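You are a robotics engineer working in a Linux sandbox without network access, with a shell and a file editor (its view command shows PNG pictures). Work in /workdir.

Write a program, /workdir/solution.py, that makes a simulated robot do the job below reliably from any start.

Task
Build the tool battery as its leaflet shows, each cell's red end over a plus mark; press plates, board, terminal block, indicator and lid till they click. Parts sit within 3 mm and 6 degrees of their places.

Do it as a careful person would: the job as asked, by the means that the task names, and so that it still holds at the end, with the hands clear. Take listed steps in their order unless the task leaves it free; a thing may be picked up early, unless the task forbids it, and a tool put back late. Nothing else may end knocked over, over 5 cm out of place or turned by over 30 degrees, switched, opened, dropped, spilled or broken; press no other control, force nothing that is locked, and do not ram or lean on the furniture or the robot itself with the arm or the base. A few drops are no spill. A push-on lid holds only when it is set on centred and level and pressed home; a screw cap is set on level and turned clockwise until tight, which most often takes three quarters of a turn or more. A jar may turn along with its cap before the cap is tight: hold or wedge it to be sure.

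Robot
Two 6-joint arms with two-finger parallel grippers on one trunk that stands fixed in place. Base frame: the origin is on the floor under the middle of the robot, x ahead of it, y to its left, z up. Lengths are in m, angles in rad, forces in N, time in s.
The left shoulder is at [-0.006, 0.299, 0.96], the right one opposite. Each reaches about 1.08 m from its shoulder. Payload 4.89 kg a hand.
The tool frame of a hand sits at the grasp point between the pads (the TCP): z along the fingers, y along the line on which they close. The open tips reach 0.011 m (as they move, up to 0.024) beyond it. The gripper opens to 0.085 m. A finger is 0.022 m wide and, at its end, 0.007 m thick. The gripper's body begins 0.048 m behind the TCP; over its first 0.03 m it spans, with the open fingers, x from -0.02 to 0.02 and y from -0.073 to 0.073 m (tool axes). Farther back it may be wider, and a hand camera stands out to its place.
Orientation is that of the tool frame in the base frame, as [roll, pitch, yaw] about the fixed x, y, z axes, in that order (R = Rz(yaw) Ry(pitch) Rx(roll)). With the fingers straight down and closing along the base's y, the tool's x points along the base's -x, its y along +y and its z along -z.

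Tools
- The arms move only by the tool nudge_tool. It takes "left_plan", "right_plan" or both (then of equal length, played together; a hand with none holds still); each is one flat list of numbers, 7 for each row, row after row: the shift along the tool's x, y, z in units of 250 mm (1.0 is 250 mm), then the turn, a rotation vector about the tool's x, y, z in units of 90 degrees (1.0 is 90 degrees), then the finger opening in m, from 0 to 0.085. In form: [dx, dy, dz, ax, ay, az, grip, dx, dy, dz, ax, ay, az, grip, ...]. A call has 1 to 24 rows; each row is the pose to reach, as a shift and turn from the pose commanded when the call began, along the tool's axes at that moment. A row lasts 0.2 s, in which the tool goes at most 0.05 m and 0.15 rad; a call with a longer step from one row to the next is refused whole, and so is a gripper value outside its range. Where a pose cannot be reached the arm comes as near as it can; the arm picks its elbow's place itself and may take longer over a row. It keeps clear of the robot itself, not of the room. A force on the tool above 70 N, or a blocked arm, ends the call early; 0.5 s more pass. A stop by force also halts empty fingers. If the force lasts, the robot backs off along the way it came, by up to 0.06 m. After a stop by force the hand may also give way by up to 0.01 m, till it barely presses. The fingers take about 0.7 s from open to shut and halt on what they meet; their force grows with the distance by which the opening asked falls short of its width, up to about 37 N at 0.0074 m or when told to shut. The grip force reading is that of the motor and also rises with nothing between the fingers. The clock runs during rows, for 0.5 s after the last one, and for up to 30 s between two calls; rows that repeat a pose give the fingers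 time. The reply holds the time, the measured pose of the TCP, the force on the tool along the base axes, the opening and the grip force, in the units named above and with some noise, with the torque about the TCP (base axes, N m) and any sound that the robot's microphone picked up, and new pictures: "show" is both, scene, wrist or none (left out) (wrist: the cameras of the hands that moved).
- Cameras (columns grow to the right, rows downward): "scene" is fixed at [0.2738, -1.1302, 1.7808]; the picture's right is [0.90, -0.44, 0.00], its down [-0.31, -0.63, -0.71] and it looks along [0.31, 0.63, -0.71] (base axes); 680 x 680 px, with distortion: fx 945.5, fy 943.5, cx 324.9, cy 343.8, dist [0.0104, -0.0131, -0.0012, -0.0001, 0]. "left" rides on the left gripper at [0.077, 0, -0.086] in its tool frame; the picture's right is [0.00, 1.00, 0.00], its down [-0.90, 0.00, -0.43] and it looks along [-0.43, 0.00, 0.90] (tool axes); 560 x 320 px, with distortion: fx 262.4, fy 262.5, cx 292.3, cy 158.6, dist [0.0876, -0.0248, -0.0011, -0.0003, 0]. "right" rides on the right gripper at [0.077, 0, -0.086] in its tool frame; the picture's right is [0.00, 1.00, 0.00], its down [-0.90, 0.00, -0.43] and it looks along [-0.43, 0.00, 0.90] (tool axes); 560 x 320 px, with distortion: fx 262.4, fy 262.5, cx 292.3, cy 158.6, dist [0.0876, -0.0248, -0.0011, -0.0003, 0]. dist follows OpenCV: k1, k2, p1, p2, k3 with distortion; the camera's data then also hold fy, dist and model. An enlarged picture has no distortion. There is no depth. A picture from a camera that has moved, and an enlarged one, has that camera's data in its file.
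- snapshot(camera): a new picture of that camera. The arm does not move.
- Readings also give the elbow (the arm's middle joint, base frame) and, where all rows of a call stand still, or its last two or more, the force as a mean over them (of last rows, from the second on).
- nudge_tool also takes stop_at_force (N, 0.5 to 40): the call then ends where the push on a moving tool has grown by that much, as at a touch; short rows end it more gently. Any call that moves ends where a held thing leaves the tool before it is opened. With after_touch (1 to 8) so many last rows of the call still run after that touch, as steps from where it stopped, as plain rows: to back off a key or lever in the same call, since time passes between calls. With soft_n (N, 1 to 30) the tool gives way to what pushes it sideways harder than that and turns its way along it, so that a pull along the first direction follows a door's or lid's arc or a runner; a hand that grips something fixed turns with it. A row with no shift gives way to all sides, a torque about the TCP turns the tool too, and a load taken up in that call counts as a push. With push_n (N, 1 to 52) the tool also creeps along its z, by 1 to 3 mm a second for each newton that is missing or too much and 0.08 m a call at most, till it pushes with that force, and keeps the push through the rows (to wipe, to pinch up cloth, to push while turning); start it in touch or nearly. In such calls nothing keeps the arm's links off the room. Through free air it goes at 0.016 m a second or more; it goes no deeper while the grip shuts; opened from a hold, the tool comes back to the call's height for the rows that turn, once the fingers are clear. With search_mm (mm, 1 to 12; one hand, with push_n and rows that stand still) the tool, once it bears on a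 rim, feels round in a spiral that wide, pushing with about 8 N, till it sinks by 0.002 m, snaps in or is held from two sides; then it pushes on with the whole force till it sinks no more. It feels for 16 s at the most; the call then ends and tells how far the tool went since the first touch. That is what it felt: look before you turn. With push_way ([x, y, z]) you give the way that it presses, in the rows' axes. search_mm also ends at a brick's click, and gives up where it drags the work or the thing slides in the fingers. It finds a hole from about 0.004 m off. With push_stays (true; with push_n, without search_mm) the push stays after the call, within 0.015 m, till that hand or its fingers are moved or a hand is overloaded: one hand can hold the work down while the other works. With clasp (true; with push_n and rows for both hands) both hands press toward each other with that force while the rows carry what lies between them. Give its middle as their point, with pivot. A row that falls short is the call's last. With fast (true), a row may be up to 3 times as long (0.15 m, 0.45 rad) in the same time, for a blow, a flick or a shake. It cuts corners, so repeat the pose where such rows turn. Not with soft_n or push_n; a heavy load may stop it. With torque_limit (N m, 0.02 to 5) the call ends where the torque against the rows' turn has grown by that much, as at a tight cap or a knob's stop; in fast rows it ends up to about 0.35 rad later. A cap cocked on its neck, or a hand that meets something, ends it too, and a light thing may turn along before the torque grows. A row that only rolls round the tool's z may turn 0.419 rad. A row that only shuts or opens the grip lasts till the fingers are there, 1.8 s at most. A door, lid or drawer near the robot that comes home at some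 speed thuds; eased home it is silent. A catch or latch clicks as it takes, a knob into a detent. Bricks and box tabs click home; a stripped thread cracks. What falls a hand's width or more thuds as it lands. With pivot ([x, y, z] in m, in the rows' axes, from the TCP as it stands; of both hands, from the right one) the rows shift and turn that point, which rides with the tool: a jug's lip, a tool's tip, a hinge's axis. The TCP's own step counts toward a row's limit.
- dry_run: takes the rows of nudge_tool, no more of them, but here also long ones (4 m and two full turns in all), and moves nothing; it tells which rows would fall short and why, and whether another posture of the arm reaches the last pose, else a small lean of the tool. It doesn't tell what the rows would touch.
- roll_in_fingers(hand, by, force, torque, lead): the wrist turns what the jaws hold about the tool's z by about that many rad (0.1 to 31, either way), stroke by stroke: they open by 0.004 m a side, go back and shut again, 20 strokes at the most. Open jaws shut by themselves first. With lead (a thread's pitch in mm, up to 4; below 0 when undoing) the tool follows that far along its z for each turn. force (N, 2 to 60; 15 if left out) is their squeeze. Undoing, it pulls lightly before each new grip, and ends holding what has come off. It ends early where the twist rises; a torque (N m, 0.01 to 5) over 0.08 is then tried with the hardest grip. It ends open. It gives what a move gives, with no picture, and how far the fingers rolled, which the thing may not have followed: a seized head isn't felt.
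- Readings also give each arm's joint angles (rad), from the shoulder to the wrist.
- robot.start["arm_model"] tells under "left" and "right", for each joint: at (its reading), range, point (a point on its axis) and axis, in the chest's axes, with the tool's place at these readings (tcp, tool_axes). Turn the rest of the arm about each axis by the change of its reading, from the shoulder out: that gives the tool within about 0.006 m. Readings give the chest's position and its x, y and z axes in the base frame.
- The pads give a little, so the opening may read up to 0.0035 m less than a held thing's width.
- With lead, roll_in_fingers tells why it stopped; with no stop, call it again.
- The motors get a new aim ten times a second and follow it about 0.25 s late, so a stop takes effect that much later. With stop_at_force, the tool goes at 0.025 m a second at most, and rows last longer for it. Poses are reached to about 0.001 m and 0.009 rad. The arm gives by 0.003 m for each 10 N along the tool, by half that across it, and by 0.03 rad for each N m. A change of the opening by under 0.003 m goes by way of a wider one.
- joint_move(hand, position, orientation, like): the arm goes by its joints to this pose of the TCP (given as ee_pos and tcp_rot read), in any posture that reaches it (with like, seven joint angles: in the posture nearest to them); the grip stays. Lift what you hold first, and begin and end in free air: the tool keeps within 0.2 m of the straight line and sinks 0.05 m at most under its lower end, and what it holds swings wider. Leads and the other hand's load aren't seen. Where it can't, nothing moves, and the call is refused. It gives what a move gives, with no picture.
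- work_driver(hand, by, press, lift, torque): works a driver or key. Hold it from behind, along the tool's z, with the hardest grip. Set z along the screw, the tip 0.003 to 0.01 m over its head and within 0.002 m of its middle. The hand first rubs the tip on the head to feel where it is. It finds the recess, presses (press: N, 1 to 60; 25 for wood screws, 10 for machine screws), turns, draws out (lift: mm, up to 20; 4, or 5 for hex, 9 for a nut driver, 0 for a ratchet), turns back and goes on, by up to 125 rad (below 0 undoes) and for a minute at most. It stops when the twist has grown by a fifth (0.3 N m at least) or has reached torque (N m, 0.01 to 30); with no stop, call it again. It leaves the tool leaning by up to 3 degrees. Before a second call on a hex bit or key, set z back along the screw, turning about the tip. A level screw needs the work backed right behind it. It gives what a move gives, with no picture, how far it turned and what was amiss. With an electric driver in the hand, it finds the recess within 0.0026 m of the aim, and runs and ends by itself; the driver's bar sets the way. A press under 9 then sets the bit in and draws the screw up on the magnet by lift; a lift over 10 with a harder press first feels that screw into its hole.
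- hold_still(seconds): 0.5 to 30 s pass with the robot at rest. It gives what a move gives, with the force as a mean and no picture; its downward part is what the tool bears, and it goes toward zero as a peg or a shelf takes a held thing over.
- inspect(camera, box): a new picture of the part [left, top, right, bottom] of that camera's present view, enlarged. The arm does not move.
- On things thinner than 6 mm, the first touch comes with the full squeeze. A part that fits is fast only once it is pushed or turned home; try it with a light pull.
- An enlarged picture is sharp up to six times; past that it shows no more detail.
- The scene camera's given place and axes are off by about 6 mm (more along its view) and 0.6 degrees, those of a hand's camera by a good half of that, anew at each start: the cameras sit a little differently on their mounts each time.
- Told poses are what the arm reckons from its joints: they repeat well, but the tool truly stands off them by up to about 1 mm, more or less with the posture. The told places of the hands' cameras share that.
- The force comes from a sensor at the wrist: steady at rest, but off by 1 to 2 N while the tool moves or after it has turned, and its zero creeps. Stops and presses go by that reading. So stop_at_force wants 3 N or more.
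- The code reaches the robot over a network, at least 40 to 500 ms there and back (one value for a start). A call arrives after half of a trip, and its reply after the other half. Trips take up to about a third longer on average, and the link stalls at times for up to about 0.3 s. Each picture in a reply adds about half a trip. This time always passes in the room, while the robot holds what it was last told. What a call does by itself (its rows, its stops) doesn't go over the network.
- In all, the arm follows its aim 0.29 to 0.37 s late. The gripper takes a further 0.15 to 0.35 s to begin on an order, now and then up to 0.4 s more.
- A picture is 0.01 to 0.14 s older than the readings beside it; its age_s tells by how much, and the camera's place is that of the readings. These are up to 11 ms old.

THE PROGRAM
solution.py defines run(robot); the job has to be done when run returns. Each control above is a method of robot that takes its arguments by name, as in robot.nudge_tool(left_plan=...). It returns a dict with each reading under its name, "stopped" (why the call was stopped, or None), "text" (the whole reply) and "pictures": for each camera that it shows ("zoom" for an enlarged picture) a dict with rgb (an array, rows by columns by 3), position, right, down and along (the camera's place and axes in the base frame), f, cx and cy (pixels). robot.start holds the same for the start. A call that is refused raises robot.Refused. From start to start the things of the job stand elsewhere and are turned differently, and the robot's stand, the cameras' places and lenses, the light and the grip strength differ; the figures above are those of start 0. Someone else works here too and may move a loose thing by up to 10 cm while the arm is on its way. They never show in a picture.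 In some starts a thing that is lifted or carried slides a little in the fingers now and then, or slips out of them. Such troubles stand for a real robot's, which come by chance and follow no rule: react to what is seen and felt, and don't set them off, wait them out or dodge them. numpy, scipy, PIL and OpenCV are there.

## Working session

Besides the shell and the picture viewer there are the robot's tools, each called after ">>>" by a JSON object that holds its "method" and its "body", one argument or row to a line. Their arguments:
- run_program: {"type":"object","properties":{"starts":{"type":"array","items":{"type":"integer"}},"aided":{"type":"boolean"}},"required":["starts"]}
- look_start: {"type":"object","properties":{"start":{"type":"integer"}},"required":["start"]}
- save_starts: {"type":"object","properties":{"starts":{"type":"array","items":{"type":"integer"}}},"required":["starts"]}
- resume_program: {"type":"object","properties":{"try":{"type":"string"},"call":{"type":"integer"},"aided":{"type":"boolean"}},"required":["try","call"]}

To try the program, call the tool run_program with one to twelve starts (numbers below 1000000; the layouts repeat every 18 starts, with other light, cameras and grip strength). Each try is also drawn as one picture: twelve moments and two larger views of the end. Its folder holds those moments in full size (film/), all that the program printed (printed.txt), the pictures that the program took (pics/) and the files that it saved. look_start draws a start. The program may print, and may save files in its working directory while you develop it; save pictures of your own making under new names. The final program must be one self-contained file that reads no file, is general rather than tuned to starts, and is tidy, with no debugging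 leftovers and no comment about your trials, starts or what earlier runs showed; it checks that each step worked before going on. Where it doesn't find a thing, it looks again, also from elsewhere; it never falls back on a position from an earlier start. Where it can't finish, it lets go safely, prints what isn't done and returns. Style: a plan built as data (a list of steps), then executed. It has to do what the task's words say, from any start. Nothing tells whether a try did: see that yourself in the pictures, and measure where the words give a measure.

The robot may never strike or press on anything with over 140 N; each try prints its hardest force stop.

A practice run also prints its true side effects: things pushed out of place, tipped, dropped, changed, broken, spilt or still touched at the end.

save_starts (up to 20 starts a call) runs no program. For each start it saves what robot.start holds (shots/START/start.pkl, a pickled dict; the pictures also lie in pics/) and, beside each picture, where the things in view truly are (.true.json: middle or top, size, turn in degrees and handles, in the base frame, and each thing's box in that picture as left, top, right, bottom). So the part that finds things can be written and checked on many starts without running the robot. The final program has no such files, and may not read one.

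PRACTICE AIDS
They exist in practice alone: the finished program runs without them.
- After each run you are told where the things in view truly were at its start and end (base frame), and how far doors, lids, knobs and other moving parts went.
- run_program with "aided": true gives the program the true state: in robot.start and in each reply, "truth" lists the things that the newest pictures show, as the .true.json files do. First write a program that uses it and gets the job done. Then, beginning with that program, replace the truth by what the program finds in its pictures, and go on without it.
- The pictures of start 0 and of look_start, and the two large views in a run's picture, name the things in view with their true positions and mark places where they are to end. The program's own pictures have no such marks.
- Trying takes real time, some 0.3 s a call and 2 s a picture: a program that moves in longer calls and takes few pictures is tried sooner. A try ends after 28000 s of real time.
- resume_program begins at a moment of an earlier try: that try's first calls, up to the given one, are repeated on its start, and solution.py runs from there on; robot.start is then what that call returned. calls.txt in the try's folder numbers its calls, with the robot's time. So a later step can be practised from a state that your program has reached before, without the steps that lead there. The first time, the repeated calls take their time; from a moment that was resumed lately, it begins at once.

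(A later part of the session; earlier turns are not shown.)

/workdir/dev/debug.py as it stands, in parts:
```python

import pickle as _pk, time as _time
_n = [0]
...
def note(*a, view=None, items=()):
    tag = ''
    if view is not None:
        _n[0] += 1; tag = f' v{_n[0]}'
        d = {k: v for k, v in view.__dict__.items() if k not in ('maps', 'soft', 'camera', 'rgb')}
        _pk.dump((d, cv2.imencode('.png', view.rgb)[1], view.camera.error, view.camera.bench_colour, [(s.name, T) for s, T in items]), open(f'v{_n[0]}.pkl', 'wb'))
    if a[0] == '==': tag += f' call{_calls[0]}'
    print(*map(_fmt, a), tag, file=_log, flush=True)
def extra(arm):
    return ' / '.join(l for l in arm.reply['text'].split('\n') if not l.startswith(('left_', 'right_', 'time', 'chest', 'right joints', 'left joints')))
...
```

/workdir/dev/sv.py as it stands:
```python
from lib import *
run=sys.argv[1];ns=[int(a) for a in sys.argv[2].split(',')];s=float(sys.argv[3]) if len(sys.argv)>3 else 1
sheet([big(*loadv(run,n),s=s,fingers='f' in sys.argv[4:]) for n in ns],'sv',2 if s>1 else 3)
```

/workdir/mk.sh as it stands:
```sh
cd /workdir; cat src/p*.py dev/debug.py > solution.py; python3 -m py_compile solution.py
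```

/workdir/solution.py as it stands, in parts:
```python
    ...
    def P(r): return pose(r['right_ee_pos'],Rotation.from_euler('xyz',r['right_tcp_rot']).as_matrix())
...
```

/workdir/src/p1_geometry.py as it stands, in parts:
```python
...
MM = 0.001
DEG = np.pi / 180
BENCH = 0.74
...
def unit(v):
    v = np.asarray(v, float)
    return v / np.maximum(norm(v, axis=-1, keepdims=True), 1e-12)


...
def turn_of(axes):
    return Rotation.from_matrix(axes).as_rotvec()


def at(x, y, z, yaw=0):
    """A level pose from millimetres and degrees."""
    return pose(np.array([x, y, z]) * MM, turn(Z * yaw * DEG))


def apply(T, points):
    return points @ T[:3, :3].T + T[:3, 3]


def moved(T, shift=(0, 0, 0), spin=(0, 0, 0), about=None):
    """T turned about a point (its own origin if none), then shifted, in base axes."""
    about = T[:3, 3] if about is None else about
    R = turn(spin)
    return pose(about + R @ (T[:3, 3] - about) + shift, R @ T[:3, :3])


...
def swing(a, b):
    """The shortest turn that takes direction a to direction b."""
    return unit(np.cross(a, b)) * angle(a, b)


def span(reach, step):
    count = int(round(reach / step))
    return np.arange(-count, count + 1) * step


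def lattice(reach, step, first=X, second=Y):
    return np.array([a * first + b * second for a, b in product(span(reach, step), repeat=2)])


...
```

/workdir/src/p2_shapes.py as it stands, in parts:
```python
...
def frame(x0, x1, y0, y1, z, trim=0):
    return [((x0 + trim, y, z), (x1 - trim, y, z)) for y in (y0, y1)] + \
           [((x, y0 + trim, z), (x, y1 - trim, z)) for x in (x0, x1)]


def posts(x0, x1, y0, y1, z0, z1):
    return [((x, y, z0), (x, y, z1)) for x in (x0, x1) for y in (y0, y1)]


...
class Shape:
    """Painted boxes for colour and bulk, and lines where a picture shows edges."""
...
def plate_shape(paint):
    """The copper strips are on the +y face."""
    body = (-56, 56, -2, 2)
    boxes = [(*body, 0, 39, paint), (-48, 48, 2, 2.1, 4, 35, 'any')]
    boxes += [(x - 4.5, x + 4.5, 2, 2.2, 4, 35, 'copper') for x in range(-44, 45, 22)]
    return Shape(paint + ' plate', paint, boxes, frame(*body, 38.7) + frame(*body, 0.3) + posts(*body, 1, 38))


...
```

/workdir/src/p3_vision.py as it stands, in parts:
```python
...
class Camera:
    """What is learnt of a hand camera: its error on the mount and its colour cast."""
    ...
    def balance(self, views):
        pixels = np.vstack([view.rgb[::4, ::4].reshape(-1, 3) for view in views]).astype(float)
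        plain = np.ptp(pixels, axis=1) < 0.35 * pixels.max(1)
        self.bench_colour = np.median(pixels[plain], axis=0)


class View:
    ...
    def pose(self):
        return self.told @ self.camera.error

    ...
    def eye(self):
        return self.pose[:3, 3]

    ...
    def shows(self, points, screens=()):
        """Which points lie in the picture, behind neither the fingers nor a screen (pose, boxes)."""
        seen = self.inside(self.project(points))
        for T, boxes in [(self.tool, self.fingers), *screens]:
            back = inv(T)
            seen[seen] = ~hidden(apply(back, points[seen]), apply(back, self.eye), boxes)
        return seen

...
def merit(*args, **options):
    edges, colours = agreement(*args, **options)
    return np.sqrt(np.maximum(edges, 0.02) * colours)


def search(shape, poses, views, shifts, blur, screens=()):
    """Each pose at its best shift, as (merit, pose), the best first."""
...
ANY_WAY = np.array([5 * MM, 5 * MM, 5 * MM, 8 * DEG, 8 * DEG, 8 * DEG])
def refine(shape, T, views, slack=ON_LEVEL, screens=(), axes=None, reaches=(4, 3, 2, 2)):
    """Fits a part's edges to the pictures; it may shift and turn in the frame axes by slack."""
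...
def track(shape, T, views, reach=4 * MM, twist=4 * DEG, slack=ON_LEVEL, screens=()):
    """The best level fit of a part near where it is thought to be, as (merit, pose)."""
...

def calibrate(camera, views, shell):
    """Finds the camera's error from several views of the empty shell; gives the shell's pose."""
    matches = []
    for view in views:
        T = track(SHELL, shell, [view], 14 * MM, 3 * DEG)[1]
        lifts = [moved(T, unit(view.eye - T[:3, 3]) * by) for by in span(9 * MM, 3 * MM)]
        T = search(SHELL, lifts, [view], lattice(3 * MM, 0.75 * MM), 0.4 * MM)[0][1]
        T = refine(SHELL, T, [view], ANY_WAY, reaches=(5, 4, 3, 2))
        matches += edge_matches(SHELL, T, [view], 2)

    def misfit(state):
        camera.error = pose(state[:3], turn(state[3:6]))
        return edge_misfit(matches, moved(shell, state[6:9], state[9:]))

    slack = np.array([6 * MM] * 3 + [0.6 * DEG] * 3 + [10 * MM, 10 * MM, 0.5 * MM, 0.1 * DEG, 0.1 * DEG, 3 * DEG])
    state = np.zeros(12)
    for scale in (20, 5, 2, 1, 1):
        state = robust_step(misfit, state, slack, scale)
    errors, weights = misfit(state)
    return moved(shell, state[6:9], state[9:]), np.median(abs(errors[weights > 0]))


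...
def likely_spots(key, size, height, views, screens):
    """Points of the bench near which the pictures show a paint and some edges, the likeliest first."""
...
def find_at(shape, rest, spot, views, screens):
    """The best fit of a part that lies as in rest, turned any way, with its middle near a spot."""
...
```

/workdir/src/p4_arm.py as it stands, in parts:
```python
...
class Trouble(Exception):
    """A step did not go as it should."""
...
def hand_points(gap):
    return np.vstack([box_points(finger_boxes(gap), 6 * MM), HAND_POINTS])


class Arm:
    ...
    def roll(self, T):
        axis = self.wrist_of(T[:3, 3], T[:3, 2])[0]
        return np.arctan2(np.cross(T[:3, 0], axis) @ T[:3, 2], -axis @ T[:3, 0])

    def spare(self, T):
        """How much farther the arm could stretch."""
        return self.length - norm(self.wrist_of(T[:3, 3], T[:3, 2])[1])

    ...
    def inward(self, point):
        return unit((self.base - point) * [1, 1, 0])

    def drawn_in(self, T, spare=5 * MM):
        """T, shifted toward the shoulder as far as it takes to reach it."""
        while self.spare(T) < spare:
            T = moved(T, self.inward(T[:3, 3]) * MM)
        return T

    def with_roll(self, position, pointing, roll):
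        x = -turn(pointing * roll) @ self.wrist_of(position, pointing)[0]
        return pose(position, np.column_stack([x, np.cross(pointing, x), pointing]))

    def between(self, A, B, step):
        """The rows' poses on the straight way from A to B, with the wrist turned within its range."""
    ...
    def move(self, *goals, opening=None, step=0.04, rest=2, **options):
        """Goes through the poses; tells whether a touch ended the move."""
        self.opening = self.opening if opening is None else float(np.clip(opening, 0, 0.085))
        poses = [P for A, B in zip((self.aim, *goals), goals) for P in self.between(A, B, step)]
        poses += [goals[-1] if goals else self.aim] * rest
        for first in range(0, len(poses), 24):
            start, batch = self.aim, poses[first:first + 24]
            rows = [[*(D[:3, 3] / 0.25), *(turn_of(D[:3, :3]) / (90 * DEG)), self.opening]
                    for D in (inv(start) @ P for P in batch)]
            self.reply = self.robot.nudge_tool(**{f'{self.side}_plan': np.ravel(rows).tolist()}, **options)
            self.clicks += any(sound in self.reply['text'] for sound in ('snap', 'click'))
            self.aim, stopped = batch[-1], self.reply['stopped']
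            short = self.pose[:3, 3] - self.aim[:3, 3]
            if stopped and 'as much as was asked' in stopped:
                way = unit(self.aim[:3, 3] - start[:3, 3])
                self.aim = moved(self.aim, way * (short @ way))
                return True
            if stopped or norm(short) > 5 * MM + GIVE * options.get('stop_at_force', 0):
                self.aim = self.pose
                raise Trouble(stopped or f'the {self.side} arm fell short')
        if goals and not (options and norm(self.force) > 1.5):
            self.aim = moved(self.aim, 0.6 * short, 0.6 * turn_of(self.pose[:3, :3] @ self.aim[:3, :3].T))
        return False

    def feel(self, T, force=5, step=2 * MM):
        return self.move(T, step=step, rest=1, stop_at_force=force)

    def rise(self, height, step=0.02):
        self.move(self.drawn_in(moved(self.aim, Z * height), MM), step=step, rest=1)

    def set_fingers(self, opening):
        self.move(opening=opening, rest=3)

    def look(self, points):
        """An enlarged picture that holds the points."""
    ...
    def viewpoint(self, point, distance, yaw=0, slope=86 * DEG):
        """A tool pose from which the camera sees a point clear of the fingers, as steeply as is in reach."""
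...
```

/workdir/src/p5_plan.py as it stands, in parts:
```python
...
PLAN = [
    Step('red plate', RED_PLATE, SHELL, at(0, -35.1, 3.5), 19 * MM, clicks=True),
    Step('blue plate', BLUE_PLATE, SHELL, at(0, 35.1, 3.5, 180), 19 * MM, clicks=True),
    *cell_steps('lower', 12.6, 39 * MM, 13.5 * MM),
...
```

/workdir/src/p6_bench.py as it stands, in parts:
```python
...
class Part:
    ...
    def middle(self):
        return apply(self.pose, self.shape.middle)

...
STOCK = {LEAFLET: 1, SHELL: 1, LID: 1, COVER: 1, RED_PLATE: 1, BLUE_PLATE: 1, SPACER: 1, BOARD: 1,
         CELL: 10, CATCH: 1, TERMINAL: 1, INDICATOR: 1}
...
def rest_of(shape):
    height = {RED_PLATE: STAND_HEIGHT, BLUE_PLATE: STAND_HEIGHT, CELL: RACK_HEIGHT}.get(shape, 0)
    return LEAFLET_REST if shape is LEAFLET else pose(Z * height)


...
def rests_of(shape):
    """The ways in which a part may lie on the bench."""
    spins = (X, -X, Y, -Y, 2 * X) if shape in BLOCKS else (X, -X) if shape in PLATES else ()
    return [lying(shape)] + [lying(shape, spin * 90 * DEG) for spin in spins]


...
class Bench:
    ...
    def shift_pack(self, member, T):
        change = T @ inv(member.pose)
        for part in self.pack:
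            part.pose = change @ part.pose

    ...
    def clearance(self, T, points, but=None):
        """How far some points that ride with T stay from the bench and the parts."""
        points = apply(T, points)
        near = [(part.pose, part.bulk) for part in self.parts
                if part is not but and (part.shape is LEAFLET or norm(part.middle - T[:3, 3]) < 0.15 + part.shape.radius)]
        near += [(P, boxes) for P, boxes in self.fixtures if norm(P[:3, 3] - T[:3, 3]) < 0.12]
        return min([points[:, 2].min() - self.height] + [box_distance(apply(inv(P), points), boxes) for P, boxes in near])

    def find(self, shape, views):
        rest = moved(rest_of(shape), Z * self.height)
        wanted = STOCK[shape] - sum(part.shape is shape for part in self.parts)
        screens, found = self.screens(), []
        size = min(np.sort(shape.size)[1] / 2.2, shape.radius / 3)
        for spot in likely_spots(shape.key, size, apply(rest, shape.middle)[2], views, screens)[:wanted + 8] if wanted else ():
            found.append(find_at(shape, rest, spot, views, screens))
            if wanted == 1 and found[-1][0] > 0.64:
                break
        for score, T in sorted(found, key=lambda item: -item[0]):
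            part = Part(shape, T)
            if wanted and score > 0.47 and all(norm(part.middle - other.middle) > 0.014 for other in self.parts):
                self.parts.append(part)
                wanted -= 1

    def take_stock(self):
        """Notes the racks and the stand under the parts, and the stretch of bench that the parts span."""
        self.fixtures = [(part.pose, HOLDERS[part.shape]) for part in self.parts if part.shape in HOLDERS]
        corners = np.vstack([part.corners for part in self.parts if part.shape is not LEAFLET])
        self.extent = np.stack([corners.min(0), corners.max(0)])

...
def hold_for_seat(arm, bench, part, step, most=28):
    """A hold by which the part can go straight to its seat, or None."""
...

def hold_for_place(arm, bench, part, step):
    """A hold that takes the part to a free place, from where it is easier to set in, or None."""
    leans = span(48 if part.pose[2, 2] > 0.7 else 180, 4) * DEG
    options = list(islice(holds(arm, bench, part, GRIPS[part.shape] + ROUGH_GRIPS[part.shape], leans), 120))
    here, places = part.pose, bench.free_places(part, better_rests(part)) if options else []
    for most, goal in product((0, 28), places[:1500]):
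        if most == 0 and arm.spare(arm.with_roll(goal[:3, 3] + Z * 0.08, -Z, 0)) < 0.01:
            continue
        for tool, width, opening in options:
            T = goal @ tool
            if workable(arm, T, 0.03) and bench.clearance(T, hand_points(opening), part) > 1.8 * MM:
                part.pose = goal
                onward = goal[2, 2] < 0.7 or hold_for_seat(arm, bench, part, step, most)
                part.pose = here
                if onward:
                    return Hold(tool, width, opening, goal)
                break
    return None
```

```bash
cd /workdir && python3 - <<'EOF'
s=open('src/p6_bench.py').read()
s=s.replace("def hold_for_place(arm, bench, part, step):","def hold_for_place(arm, builder, bench, part, step):")
s=s.replace("if most == 0 and arm.spare(arm.with_roll(","if most == 0 and builder.spare(builder.with_roll(").replace("hold_for_seat(arm, bench, part, step, most)","hold_for_seat(builder, bench, part, step, most)")
s=s.replace("from where it is easier to set in","from where the builder can set it in")
a=s.index("    def find(self");b=s.index("    def take_stock")
s=s[:a]+'''    def missing(self, shape):
        return STOCK[shape] - sum(part.shape is shape for part in self.parts)

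    def find(self, shape, views, rests=None, askew=False):
        """Adds the missing parts of a shape that the pictures show, lying as in one of the rests."""
        wanted, screens, found = self.missing(shape), self.screens(), []
        size = min(np.sort(shape.size)[1] / 2.2, shape.radius / 3)
        for rest in rests or [rest_of(shape)] if wanted else ():
            rest = moved(rest, Z * self.height)
            for spot in likely_spots(shape.key, size, apply(rest, shape.middle)[2], views, screens)[:wanted + (3 if rests else 8)]:
                found.append(find_at(shape, rest, spot, views, screens))
                if wanted == 1 and found[-1][0] > 0.64:
                    break
        found.sort(key=lambda item: -item[0])
        if askew:
            loose = [track_freely(shape, T, views, screens) for _, T in found[:4]]
            found = sorted(found + [(score - 0.03, T) for score, T in loose], key=lambda item: -item[0])
        if rests: note('find', shape.name, *[v for f in found[:3] for v in f])
        for score, T in found:
            part = Part(shape, T)
            if wanted and score > 0.47 and all(norm(part.middle - other.middle) > 0.014 for other in self.parts):
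                self.parts.append(part)
                wanted -= 1

    def revise(self, views):
        """Forgets the loose parts that have left their places, and finds them anew."""
        for part in [part for part in self.parts if not part.built and part.shape is not LEAFLET]:
            screens = self.screens(part)
            showing = [view for view in views if view.shows(part.corners).all()]
            if showing:
                score, part.pose = track(part.shape, part.pose, showing, screens=screens)
                if score < 0.45:
                    note('gone', part.shape.name, score)
                    self.parts.remove(part)
        for shape in list(STOCK)[2:]:
            heights = (0, 6, 14, 24, 34, 44) if shape is CELL else (0, 10, 24)
            self.find(shape, views, [moved(rest, Z * z * MM) for z in heights for rest in rests_of(shape)], askew=True)

'''+s[b:]
open('src/p6_bench.py','w').write(s)
s=open('src/p3_vision.py').read()
s=s.replace('''def calibrate(''','''def track_freely(shape, T, views, screens=()):
    """The best fit of a part that may also lie higher or tilted; it takes views from several sides."""
    for step in (3 * MM, 3 * MM, 2 * MM, 2 * MM, MM):
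        spins = np.vstack([0 * X, np.eye(3), -np.eye(3), 2 * np.eye(3), -2 * np.eye(3)]) * step / shape.radius
        poses = [moved(T, spin=spin, about=apply(T, shape.middle)) for spin in spins]
        T = search(shape, poses, views, np.array(list(product(span(2 * step, step), repeat=3))), step / 2, screens)[0][1]
    T = refine(shape, T, views, ANY_WAY, screens)
    if shape is CELL:
        side = unit(np.cross(Z, T[:3, 0]))
        T = pose(T[:3, 3], np.column_stack([T[:3, 0], side, np.cross(T[:3, 0], side)]))
    return merit(shape, T, views, screens=screens)[0], T


def track_held(shape, T, view):
    """The best fit of a part in the fingers, where it may have slid and swung about the closing line."""
    across, pads = view.tool[:3, 1], apply(view.tool, Z * 0.018)
    along = unit(np.cross(across, Z))
    axes = pose(pads, np.column_stack([along, across, np.cross(along, across)]))
    firm = refine(shape, T, [view], np.array([3 * MM, MM, 0, 0, 0, DEG]), axes=axes, reaches=(6, 4, 3, 2))
    for step in (2 * MM, MM):
        poses = [moved(T, spin=across * a, about=pads) for a in span(6, 1) * min(4 * DEG, step / shape.radius)]
        T = search(shape, poses, [view], lattice(5 * step, step, along, Z), step / 3)[0][1]
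    slack = np.array([4 * MM, MM, 4 * MM, 0.3 * DEG, 6 * DEG, DEG])
    slid = [refine(shape, P, [view], slack, axes=axes, reaches=(6, 4, 3, 2, 2)) for P in (firm, T)]
    fits = [(merit(shape, P, [view])[0], P) for P in (firm, *slid)]
    return fits


def calibrate(''')
open('src/p3_vision.py','w').write(s)
EOF
cat > src/p7_job.py <<'EOF'
# ---------------------------------------------------------------- the job

SURVEY = [(0.68, -0.58), (0.68, -0.28), (0.68, 0.02), (0.93, 0.02), (0.93, -0.28), (0.93, -0.58)]
TRAVEL = BENCH + 0.125
NUDGES = np.array([(0, 0), (1, 0), (-1, 0), (0, 1), (0, -1), (1, 1), (-1, -1), (1, -1), (-1, 1)]) * 1.1


class Job:
    def __init__(self, robot):
        self.arm, self.helper, self.bench = Arm(robot, 'right'), Arm(robot, 'left'), Bench()
        self.in_hand = None

    # ------------------------------------------------------------ getting about

    def travel(self, arm, T, opening=None):
        """Takes the empty hand to T above the parts, and round the leaflet."""
        points = hand_points(0.085)[::3]

        def route(pull):
            ends = [arm.drawn_in(moved(P, Z * max(0, TRAVEL - P[2, 3]))) for P in (arm.aim, T)]
            return [ends[0], *(moved(P, pull * arm.inward(P[:3, 3])) for P in ends if pull), ends[1]]

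        def room(pull):
            poses = [P for A, B in zip(route(pull), route(pull)[1:]) for P in arm.between(A, B, 0.04)]
            return min(0.012, *(self.bench.clearance(P, points) for P in poses))

        pull = 0 if room(0) == 0.012 else max((0, 0.04, 0.08, 0.12), key=room)
        arm.move(*route(pull), T, opening=opening)

    def park(self, arm):
        self.travel(arm, arm.with_roll(arm.base + [0.39, 0, 0.14], -Z, 0))

    # ------------------------------------------------------------ looking

    def wide_view(self, point, distance, yaw=0, slope=86):
        arm = self.arm
        self.travel(arm, arm.viewpoint(point, distance, yaw * DEG, slope * DEG), 0.085)
        return arm.look(apply(arm.pose @ Camera.MOUNT, np.array([[-0.64, -0.54, 1], [0.64, 0.17, 1]])))

    def sweep(self):
        return [self.wide_view(np.array([x, y, BENCH]), 0.42) for x, y in SURVEY]

    def survey(self):
        arm, bench = self.arm, self.bench
        self.park(self.helper)
        views = self.sweep()
        arm.camera.balance(views)
        bench.find(SHELL, views)
        shell, close = bench.part(SHELL), []
        for yaw, slope, distance in ((-110, 80, 0.22), (-70, 60, 0.24), (0, 55, 0.22), (80, 65, 0.24), (130, 80, 0.3)):
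            self.travel(arm, arm.viewpoint(shell.middle, distance, yaw * DEG, slope * DEG))
            close.append(arm.look(shell.corners))
        shell.pose, misfit = calibrate(arm.camera, close, shell.pose)
        shell.pose = moved(shell.pose, spin=swing(shell.pose[:3, 2], Z), about=shell.middle)
        shell.built, bench.height = True, shell.pose[2, 3]
        note('calib', misfit, arm.camera.error, shell.pose)
        for shape in STOCK:
            bench.find(shape, views)
        bench.take_stock()
        note('found', len(bench.parts), *[v for p in bench.parts if p.shape is not CELL for v in (p.shape.name, p.pose)])

    def hunt(self, point):
        """Looks round a point from three sides for whatever has left its place."""
        point = np.array([*point[:2], self.bench.height])
        views = [self.wide_view(point, 0.36, yaw, slope) for yaw, slope in ((-80, 68), (0, 75), (80, 68))]
        self.bench.revise(views)
        for view in views:
            note('hunt', view=view, items=[(p.shape, p.pose) for p in self.bench.parts])

    def overlook(self, part, axes, opening):
        arm = self.arm
        self.travel(arm, arm.drawn_in(pose(part.middle - axes @ [0.012, 0, 0.115], axes), 8 * MM), opening)
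        return arm.look(part.corners)

    def measure(self, part, view, reach=3 * MM, twist=2 * DEG):
        """Updates a part's pose from a picture; tells whether it was there."""
        score, T = track(part.shape, part.pose, [view], reach, twist, screens=self.bench.screens(part))
        note(' see', part.shape.name, score, inv(part.pose) @ T, view=view, items=[(part.shape, T)])
        if score < 0.42:
            return False
        if part.shape is SHELL:
            self.bench.shift_pack(part, T)
        part.pose = T
        return True

    # ------------------------------------------------------------ handling

    def choose(self, step):
        """The loose part for a step: of the cells, rather one that the wrist can't turn the other way round."""
        arm, bench = self.arm, self.bench
        loose = [part for part in bench.parts if part.shape is step.shape and not part.built]
        if not loose:
            raise Trouble(f'no {step.shape.name} is in sight')
        flipped = replace(step, seat=step.seat @ at(0, 0, 0, 180))
        return min(loose, key=lambda part: (not hold_for_seat(arm, bench, part, step),
                                            bool(hold_for_seat(arm, bench, part, flipped)),
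                                            norm(part.middle - bench.part(SHELL).middle))) if loose[1:] else loose[0]

    def take(self, arm, part, hold):
        """Looks at a part once more, grips it and checks the width between the fingers."""
        if arm is self.arm:
            view = self.overlook(part, (part.pose @ hold.tool)[:3, :3], hold.opening)
        else:
            self.travel(self.arm, self.arm.viewpoint(part.middle, 0.26))
            view = self.arm.look(part.corners)
        if not self.measure(part, view, 6 * MM, 6 * DEG):
            raise Trouble(f'the {part.shape.name} has left its place')
        if arm is not self.arm:
            self.park(self.arm)
        tool = part.pose @ hold.tool
        above = arm.drawn_in(moved(tool, Z * (part.top + 4 * MM - apply(tool, hand_points(hold.opening))[:, 2].min())), 2 * MM)
        if arm is not self.arm:
            self.travel(arm, above, hold.opening)
        arm.move(above)
        arm.feel(tool, 5, 4 * MM)
        note(' at', inv(tool) @ arm.pose, arm.force)
        if norm(arm.pose[:3, 3] - tool[:3, 3]) > 3 * MM:
            raise Trouble(f'something is in the way at the {part.shape.name}')
        held = inv(part.pose) @ arm.pose
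        arm.set_fingers(0)
        note(' gap', arm.gap * 1e3, arm.force, inv(tool) @ arm.pose)
        hold.tool = moved(hold.tool, (held[:3, 3] - hold.tool[:3, 3]) * (1 - abs(hold.tool[:3, 1])))
        self.in_hand = arm, part, replace(hold, goal=part.pose)
        if not -3.6 * MM < arm.gap - hold.width < 1.5 * MM:
            raise Trouble(f'the fingers did not get the {part.shape.name}')

    def carry(self, arm, part, hold, T):
        """Lifts the held part just clear of what lies on its way, and brings the tool over T."""
        start, hang = arm.aim, arm.aim[2, 3] - min(part.bottom, apply(arm.aim, hand_points(hold.opening))[:, 2].min())
        line = np.linspace(start[:2, 3], T[:2, 3], 30)
        tops = [other.top for other in self.bench.parts if other is not part and other.shape is not LEAFLET
                and norm(line - other.middle[:2], axis=1).min() < other.shape.radius + part.shape.radius + 0.03]
        height = max(T[2, 3], max([self.bench.height + 0.02, part.bottom, *tops]) + 0.012 + hang)
        arm.move(moved(start, Z * 12 * MM), step=6 * MM, rest=0)
        arm.move(*(arm.drawn_in(moved(P, Z * (height - P[2, 3]))) for P in (start, T)), arm.drawn_in(T, 2 * MM))
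        part.pose = arm.pose @ inv(hold.tool)

    def let_go(self, arm, part, hold, play):
        part.pose, self.in_hand = arm.pose @ inv(hold.tool), None
        arm.set_fingers(hold.width + play)
        note(' open', arm.gap * 1e3, arm.force, extra(arm))
        arm.rise(0.03, 0.015)

    def set_down(self, arm, part, hold):
        tool = hold.goal @ hold.tool
        self.carry(arm, part, hold, moved(tool, Z * 0.028))
        arm.feel(moved(tool, -Z * 3 * MM), 3, 3 * MM)
        note(' down', inv(tool) @ arm.pose, arm.force)
        self.let_go(arm, part, hold, hold.opening - hold.width)

    def bring(self, part, step):
        """Moves a part that can't be set in as it lies to a free place, with whichever arm can."""
        for arm in (self.arm, self.helper):
            hold = hold_for_place(arm, self.arm, self.bench, part, step)
            if hold:
                note(' bring', arm.side, hold.tool, hold.goal)
                self.take(arm, part, hold)
                self.set_down(arm, part, hold)
                part.pose = hold.goal
                if arm is self.helper:
                    self.park(arm)
                return
        raise Trouble(f'neither hand can take the {part.shape.name} as it lies')

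    def line_up(self, step, part, hold):
        """Hovers over the pack and measures the held part and its seat; gives the seat."""
        arm, bench = self.arm, self.bench
        base = bench.part(step.base)
        seat = inv(base.pose) @ hold.goal
        hover = moved(hold.goal @ hold.tool, Z * (max(other.top for other in bench.pack) + 0.012 - Part(part.shape, hold.goal).bottom))
        if part.shape in (SPACER, COVER, LID):
            hover = moved(hover, hover[:3, 1] * 0.085 * np.sign(hover[:3, 1] @ arm.inward(hover[:3, 3])))
        self.carry(arm, part, hold, hover)
        view = arm.look(part.corners)
        fits = track_held(part.shape, part.pose, view)
        note(' hand', *[v for score, T in fits for v in (score, inv(part.pose) @ T)], view=view, items=[(part.shape, fits[0][1]), (part.shape, fits[2][1]), (part.shape, part.pose)])
        score, part.pose = max([(fits[0][0] + 0.04, fits[0][1]), *fits[1:]], key=lambda item: item[0])
        hold.tool = inv(part.pose) @ arm.pose
        if not self.measure(base, arm.look(base.corners)):
            raise Trouble('the pack has left its place')
        return base.pose @ seat

    def set_in(self, step, part, hold):
        arm = self.arm
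        seat = self.line_up(step, part, hold)
        arm.move(arm.drawn_in(moved(seat @ hold.tool, Z * (arm.aim - seat @ hold.tool)[2, 3])), rest=0)
        arm.clicks, height = 0, step.entry
        for nudge in NUDGES:
            tool = seat @ at(*nudge, 0) @ hold.tool
            arm.move(moved(tool, Z * (height + 3 * MM)), step=0.015)
            touched = arm.feel(moved(tool, Z * (step.release or -4 * MM)))
            height = arm.pose[2, 3] - tool[2, 3]
            note(' in', touched, inv(seat) @ arm.pose @ inv(hold.tool), arm.force, arm.clicks)
            if height < step.release + 2.2 * MM:
                break
            arm.rise(4 * MM)
        else:
            raise Trouble(f'the {step.name} does not go in')
        for force in (12, 22, 34) if step.clicks else ():
            if not arm.clicks:
                touched = arm.feel(moved(tool, -Z * (2 * MM + GIVE * force)), force)
                note(' push', force, touched, inv(seat) @ arm.pose @ inv(hold.tool), arm.force, arm.clicks)
        if arm.force[2] > 3:
            arm.rise(max(MM, arm.pose[2, 3] - arm.aim[2, 3] - MM))
            note(' eased', inv(seat) @ arm.pose @ inv(hold.tool), arm.force)
        self.let_go(arm, part, hold, 3.5 * MM)
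        part.pose, part.built = seat, True

    def check(self, step, part):
        arm, bench = self.arm, self.bench
        shell = bench.part(SHELL)
        top = max(other.top for other in bench.pack)
        view = self.overlook(Part(SHELL, moved(shell.pose, Z * (top - bench.height - 0.02))), arm.with_roll(shell.middle, -Z, arm.roll(arm.aim))[:3, :3], 0.085)
        self.measure(shell, view)
        free = refine(part.shape, part.pose, [view], ANY_WAY, bench.screens(part))
        note(' free', inv(part.pose) @ free)
        self.measure(part, view)

    def attempt(self, step):
        arm, bench = self.arm, self.bench
        part = self.sought = self.choose(step)
        hold = hold_for_seat(arm, bench, part, step)
        while not hold:
            self.bring(part, step)
            hold = hold_for_seat(arm, bench, part, step)
        note(' hold', hold.tool)
        self.take(arm, part, hold)
        self.set_in(step, part, hold)
        self.check(step, part)

    def recover(self):
        arm, part = (self.arm, self.sought) if not self.in_hand else self.in_hand[:2]
        point = arm.pose[:3, 3] if self.in_hand else part.middle
        note(' recover', arm.pose, arm.gap * 1e3, extra(arm))
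        if self.in_hand and arm.gap > 2 * MM and 'left the tool' not in arm.reply['text']:
            raise SystemExit
        self.in_hand = None
        self.bench.parts.remove(part)
        self.hunt(point)

    def do(self, step):
        for _ in range(4):
            try:
                return self.attempt(step)
            except Trouble as trouble:
                print(f'{step.name}: {trouble}')
                note('TROUBLE', step.name, trouble)
                self.recover()


def run(robot):
    job = Job(robot)
    job.survey()
    for step in PLAN:
        note('==', step.name, job.arm.reply['time'])
        job.do(step)


EOF
sh mk.sh
```

```text
(no output)
```

>>> {"method": "run_program", "body": {
  "starts": [3]
}}

```text
start 3: the program ran to its end; ended at 147 s after 76 calls; force stops 0; side effects: tp blue is still touched; picture: runs/010_start3/film.png
truly, at the start (base frame, m): black pack shell middle [0.872, -0.301, 0.751], turned -175.0 degrees; teal cell middle [0.646, 0.096, 0.755], turned -84.0 degrees; teal cell middle [0.65, 0.061, 0.755], turned -84.0 degrees; teal cell middle [0.654, 0.025, 0.755], turned -84.0 degrees; teal cell middle [0.658, -0.011, 0.755], turned -84.0 degrees; teal cell middle [0.661, -0.047, 0.755], turned -84.0 degrees; teal cell middle [0.666, -0.405, 0.755], turned -101.0 degrees; teal cell middle [0.659, -0.441, 0.755], turned -101.0 degrees; teal cell middle [0.653, -0.476, 0.755], turned -101.0 degrees; teal cell middle [0.646, -0.512, 0.755], turned -101.0 degrees; teal cell middle [0.639, -0.547, 0.755], turned -101.0 degrees; ribbed cell spacer middle [0.783, -0.129, 0.748], turned -44.0 degrees; black cell cover middle [0.889, -0.498, 0.749], turned 9.0 degrees; orange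 release catch middle [0.703, -0.261, 0.752], turned -148.0 degrees; red contact plate middle [0.758, 0.041, 0.765], turned -74.0 degrees; blue contact plate middle [0.797, 0.052, 0.765], turned -74.0 degrees
truly, at the end (base frame, m): black pack shell middle [0.871, -0.3, 0.755], turned -175.0 degrees; teal cell middle [0.646, 0.096, 0.755], turned -84.0 degrees; teal cell middle [0.65, 0.061, 0.755], turned -84.0 degrees; teal cell middle [0.654, 0.025, 0.755], turned -84.0 degrees; teal cell middle [0.658, -0.011, 0.755], turned -84.0 degrees; teal cell middle [0.661, -0.047, 0.755], turned -84.0 degrees; teal cell middle [0.666, -0.405, 0.755], turned -101.0 degrees; teal cell middle [0.659, -0.441, 0.755], turned -101.0 degrees; teal cell middle [0.653, -0.476, 0.755], turned -101.0 degrees; teal cell middle [0.646, -0.512, 0.755], turned -101.0 degrees; teal cell middle [0.639, -0.547, 0.755], turned -101.0 degrees; ribbed cell spacer middle [0.783, -0.129, 0.748], turned -44.0 degrees; black cell cover middle [0.889, -0.498, 0.749], turned 9.0 degrees; orange release catch middle [0.703, -0.261, 0.752], turned -148.0 degrees; red contact plate middle [0.868, -0.265, 0.768], turned -174.0 degrees; blue contact plate middle [0.874, -0.335, 0.768], turned -175.0 degrees
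blue plate: the blue plate does not go in
```

```bash
cd /workdir && cat runs/010*/log.txt | cut -c1-190 | sed 's/-0\.0/0/g; s/0\.0/0/g'
```

```text
calib 0.21 <-0.3 -0.9 -1.6|-0.2 0.2 0> <873.3 -302.6 740.3|0 0 -174.8> 
found 21 shell <873.3 -302.6 740.3|0 0 -174.8> leaflet <1007.8 -205.5 745.3|47.1 -46.0 -79.7> lid <1026.4 -519.7 740.3|0 0 -106.3> cover <890.6 -499.6 740.3|0 0 9.4> red plat
== red plate 45.00  call23
 hold <0 0 48.2|180 0 0> 
 see red plate 0.76 <0 -2.0 0|0 0 1.5>  v1
 at <-0.2 0.7 0.4|-0.1 0.1 0.1> [0.2 0.1 0.5] 
 gap 4.10 [-0.1 -0.1 0.8] <-0.2 0.7 0.3|-0.1 0.1 0.1> 
 hand 0.66 <-1.5 0.6 0|0 0 -0.1> 0.62 <0.9 0.7 3.3|0.1 -1.8 -0.2> 0.62 <0.7 0.7 3.2|0.1 -1.7 -0.1>  v2
 see shell 0.72 <0.4 0 0|0 0 -0.1>  v3
 in True <0 -0.3 0.6|-0.1 0 0.4> [-0.5 0.1 0.1] 1 
 open 8.10 [0 -0.1 -0.4]  
 see shell 0.74 <-0.2 -0.2 0|0 0 0>  v4
 free <-0.1 -0.3 0.8|-0.1 1.3 0.1> 
 see red plate 0.68 <0.4 -1.0 0|0 0 -0.5>  v5
== blue plate 88.60  call39
 hold <0 0 48.2|0 180 0> 
 see blue plate 0.83 <0.6 0.1 0|0 0 -0.4>  v6
 at <-0.3 0.2 -0.5|0.3 0 0.1> [0 -0.1 0.1] 
 gap 4.10 [0.1 0 -0.2] <-0.3 0.1 -0.5|-0.4 -0.1 0.1> 
 hand 0.63 <0.7 -0.5 0|0 0 -0.2> 0.61 <-0.2 -0.5 0.3|0 1.0 -0.2> 0.63 <0.7 -0.5 -0.6|0 0.2 -0.2>  v7
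 see shell 0.63 <-0.2 0.1 0|0 0 0>  v8
 in True <-0.1 0.1 17.8|-0.2 -0.2 -0.5> [0.5 0.1 -0.8] 0 
 in True <0.3 0.4 18.6|0.2 0.2 0.1> [0.5 0.2 -0.1] 0 
 in True <-0.3 -0.2 2.6|-0.1 -0.3 -0.1> [0.3 -0.5 0.9] 1 
 in True <0.1 0.7 2.7|0.1 -0.3 -0.1> [-0.2 -0.1 1.2] 1 
 in True <0.4 -1.0 2.9|0.3 0 -0.1> [0 -0.3 0.3] 1 
 in True <1.4 0.7 2.5|-0.1 -0.3 -0.1> [-0.3 -0.2 1.1] 1 
 in True <-0.9 -1.6 2.5|-0.1 -0.3 0.1> [-0.2 -0.5 1] 1 
 in True <1.2 -0.9 2.6|0.1 -0.2 0> [-0.1 -0.1 1.1] 1 
 in True <-1.2 1.0 2.8|0 -0.2 0.1> [-0.6 0.1 0.9] 1 
TROUBLE blue plate the blue plate does not go in 
 recover <874.4 -335.9 799.4|8.5 -179.7 -0.3> 4.10  
```

```bash
cd /workdir/dev && python3 sv.py 010_start3 1,2,7,5 1.5
```

```text
(no output)
```

View /workdir/pics/sv.png

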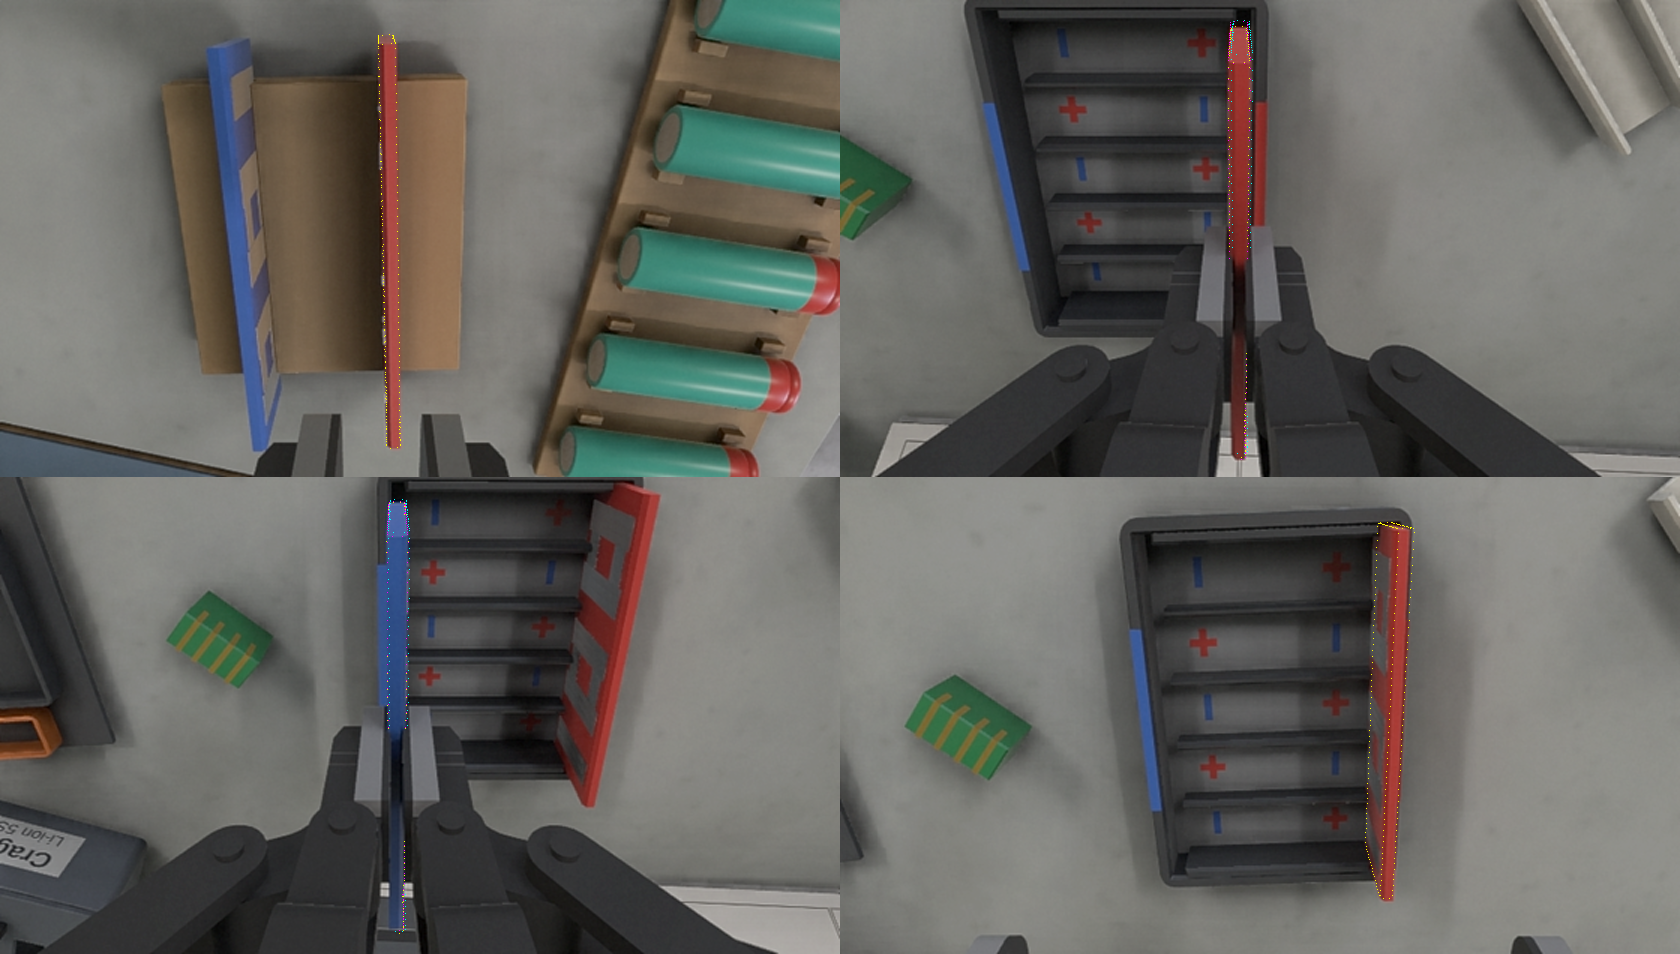

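```bash
cd /workdir && cat > dev/ed.py <<'EOF'
def sub(f,*pairs):
    p='/workdir/src/'+__import__('glob').glob('/workdir/src/'+f+'*')[0].split('/')[-1]
    s=open(p).read()
    for a,b in zip(pairs[::2],pairs[1::2]):
        if isinstance(a,tuple):
            i=s.index(a[0]);j=s.index(a[1],i) if a[1] else len(s);s=s[:i]+b+s[j:]
        else:
            assert s.count(a)==1,(s.count(a),a)
            s=s.replace(a,b)
    open(p,'w').write(s)
EOF
cd dev && python3 - <<'EOF'
from ed import sub
sub('p2',"    return Shape(paint + ' plate', paint, boxes, frame(*body, 38.7) + frame(*body, 0.3) + posts(*body, 1, 38))",
'''    ends = [((x, y, z), (x, y + 0.25, z)) for x in (-56, 56) for y in np.arange(-1, 1, 0.25) for z in (0.3, 38.7)]
    return Shape(paint + ' plate', paint, boxes, frame(*body, 38.7) + frame(*body, 0.3) + posts(*body, 1, 38) + ends)''')
sub('p5',"at(0, -35.1, 3.5)","at(0, -35.4, 3.8)","at(0, 35.1, 3.5, 180)","at(0, 35.4, 3.8, 180)")
sub('p4',("        if goals and not (options","    def rise"),'''        if goals and not options:
            self.aim = moved(self.aim, 0.5 * short, 0.3 * turn_of(self.pose[:3, :3] @ self.aim[:3, :3].T))
        return False

    def arrive(self, *goals, **options):
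        """Ends a move with a little drop and twist, since the arm ignores very small changes."""
        T = goals[-1]
        before = self.drawn_in(moved(T, Z * 4 * MM, Z * np.copysign(2 * DEG, self.roll(T))), MM)
        self.move(*goals[:-1], before, T, **options)
        self.aim = pose(self.aim[:3, 3], self.pose[:3, :3])

    def feel(self, T, force=5, step=2.6 * MM):
        return self.move(T, step=step, rest=1, stop_at_force=force)

''')
sub('p7',"        arm.move(above)\n","        arm.arrive(above)\n",
"arm.move(moved(tool, Z * (height + 3 * MM)), step=0.015)","arm.arrive(moved(tool, Z * (height + 3 * MM)), step=0.015)\n            note(' above', inv(seat) @ arm.pose @ inv(hold.tool))",
"if height < step.release + 2.2 * MM:","if arm.clicks or height < step.release + 2.2 * MM:",
"            raise Trouble(f'the fingers did not get the {part.shape.name}')\n",'''            raise Trouble(f'the fingers did not get the {part.shape.name}')
        if arm is self.arm:
            part.pose = arm.pose @ inv(hold.tool)
            view = arm.look(part.corners)
            fits = track_held(part.shape, part.pose, view)
            note(' got ', *[v for score, T in fits for v in (score, inv(part.pose) @ T)], view=view, items=[(part.shape, fits[0][1]), (part.shape, fits[2][1]), (part.shape, part.pose)])
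''')
s=open('debug.py').read()
s=s.replace("    print(*map(_fmt, a), tag, file=_log, flush=True)","    print(_re.sub(r'(?<![\\d])0\\.(\\d)', r'.\\1', _re.sub(r'-?(?<![\\d])0\\.0(?!\\d)', '0', ' '.join(map(_fmt, a)))) + tag, file=_log, flush=True)").replace("time as _time","time as _time, re as _re")
open('debug.py','w').write(s)
EOF
cd .. && sh mk.sh
```

```text
(no output)
```

>>> {"method": "run_program", "body": {
  "starts": [21]
}}

```text
start 21: the program ran to its end; ended at 628 s after 296 calls; force stops 0; side effects: tp cell0 is still touched; picture: runs/011_start21/film.png
truly, at the start (base frame, m): black pack shell middle [0.872, -0.301, 0.751], turned -175.0 degrees; teal cell middle [0.646, 0.096, 0.755], turned -84.0 degrees; teal cell middle [0.65, 0.061, 0.755], turned -84.0 degrees; teal cell middle [0.654, 0.025, 0.755], turned -84.0 degrees; teal cell middle [0.658, -0.011, 0.755], turned -84.0 degrees; teal cell middle [0.661, -0.047, 0.755], turned -84.0 degrees; teal cell middle [0.666, -0.405, 0.755], turned -101.0 degrees; teal cell middle [0.659, -0.441, 0.755], turned -101.0 degrees; teal cell middle [0.653, -0.476, 0.755], turned -101.0 degrees; teal cell middle [0.646, -0.512, 0.755], turned -101.0 degrees; teal cell middle [0.639, -0.547, 0.755], turned -101.0 degrees; ribbed cell spacer middle [0.783, -0.129, 0.748], turned -44.0 degrees; black cell cover middle [0.889, -0.498, 0.749], turned 9.0 degrees; orange release catch middle [0.703, -0.261, 0.752], turned -148.0 degrees; red contact plate middle [0.758, 0.041, 0.765], turned -74.0 degrees; blue contact plate middle [0.797, 0.052, 0.765], turned -74.0 degrees
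truly, at the end (base frame, m): black pack shell middle [0.872, -0.301, 0.751], turned -174.0 degrees; teal cell middle [0.851, -0.302, 0.796], turned 5.0 degrees; teal cell middle [0.85, -0.302, 0.774], turned 5.0 degrees; teal cell middle [0.872, -0.3, 0.774], turned -175.0 degrees; teal cell middle [0.894, -0.298, 0.774], turned 5.0 degrees; teal cell middle [0.828, -0.305, 0.753], turned -175.0 degrees; teal cell middle [0.915, -0.297, 0.753], turned -175.0 degrees; teal cell middle [0.893, -0.299, 0.753], turned 6.0 degrees; teal cell middle [0.915, -0.296, 0.774], turned -175.0 degrees; ribbed cell spacer middle [0.872, -0.301, 0.765], turned -175.0 degrees; black cell cover middle [0.889, -0.498, 0.749], turned 9.0 degrees; orange release catch middle [0.703, -0.261, 0.752], turned -148.0 degrees; red contact plate middle [0.868, -0.266, 0.764], turned -174.0 degrees; blue contact plate middle [0.875, -0.336, 0.764], turned -174.0 degrees; blue balance board middle [0.655, -0.33, 0.747], turned 11.0 degrees; green terminal block middle [0.882, -0.401, 0.753], turned 145.0 degrees
lower cell 3: stopped in row 11 (right hand): the held thing left the tool; the commanded pose is now the measured one
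upper cell 4: stopped in row 4 (right hand): the held thing left the tool; the commanded pose is now the measured one
upper cell 4: stopped in row 13 (right hand): the held thing left the tool; the commanded pose is now the measured one
upper cell 4: the upper cell 4 does not go in
```

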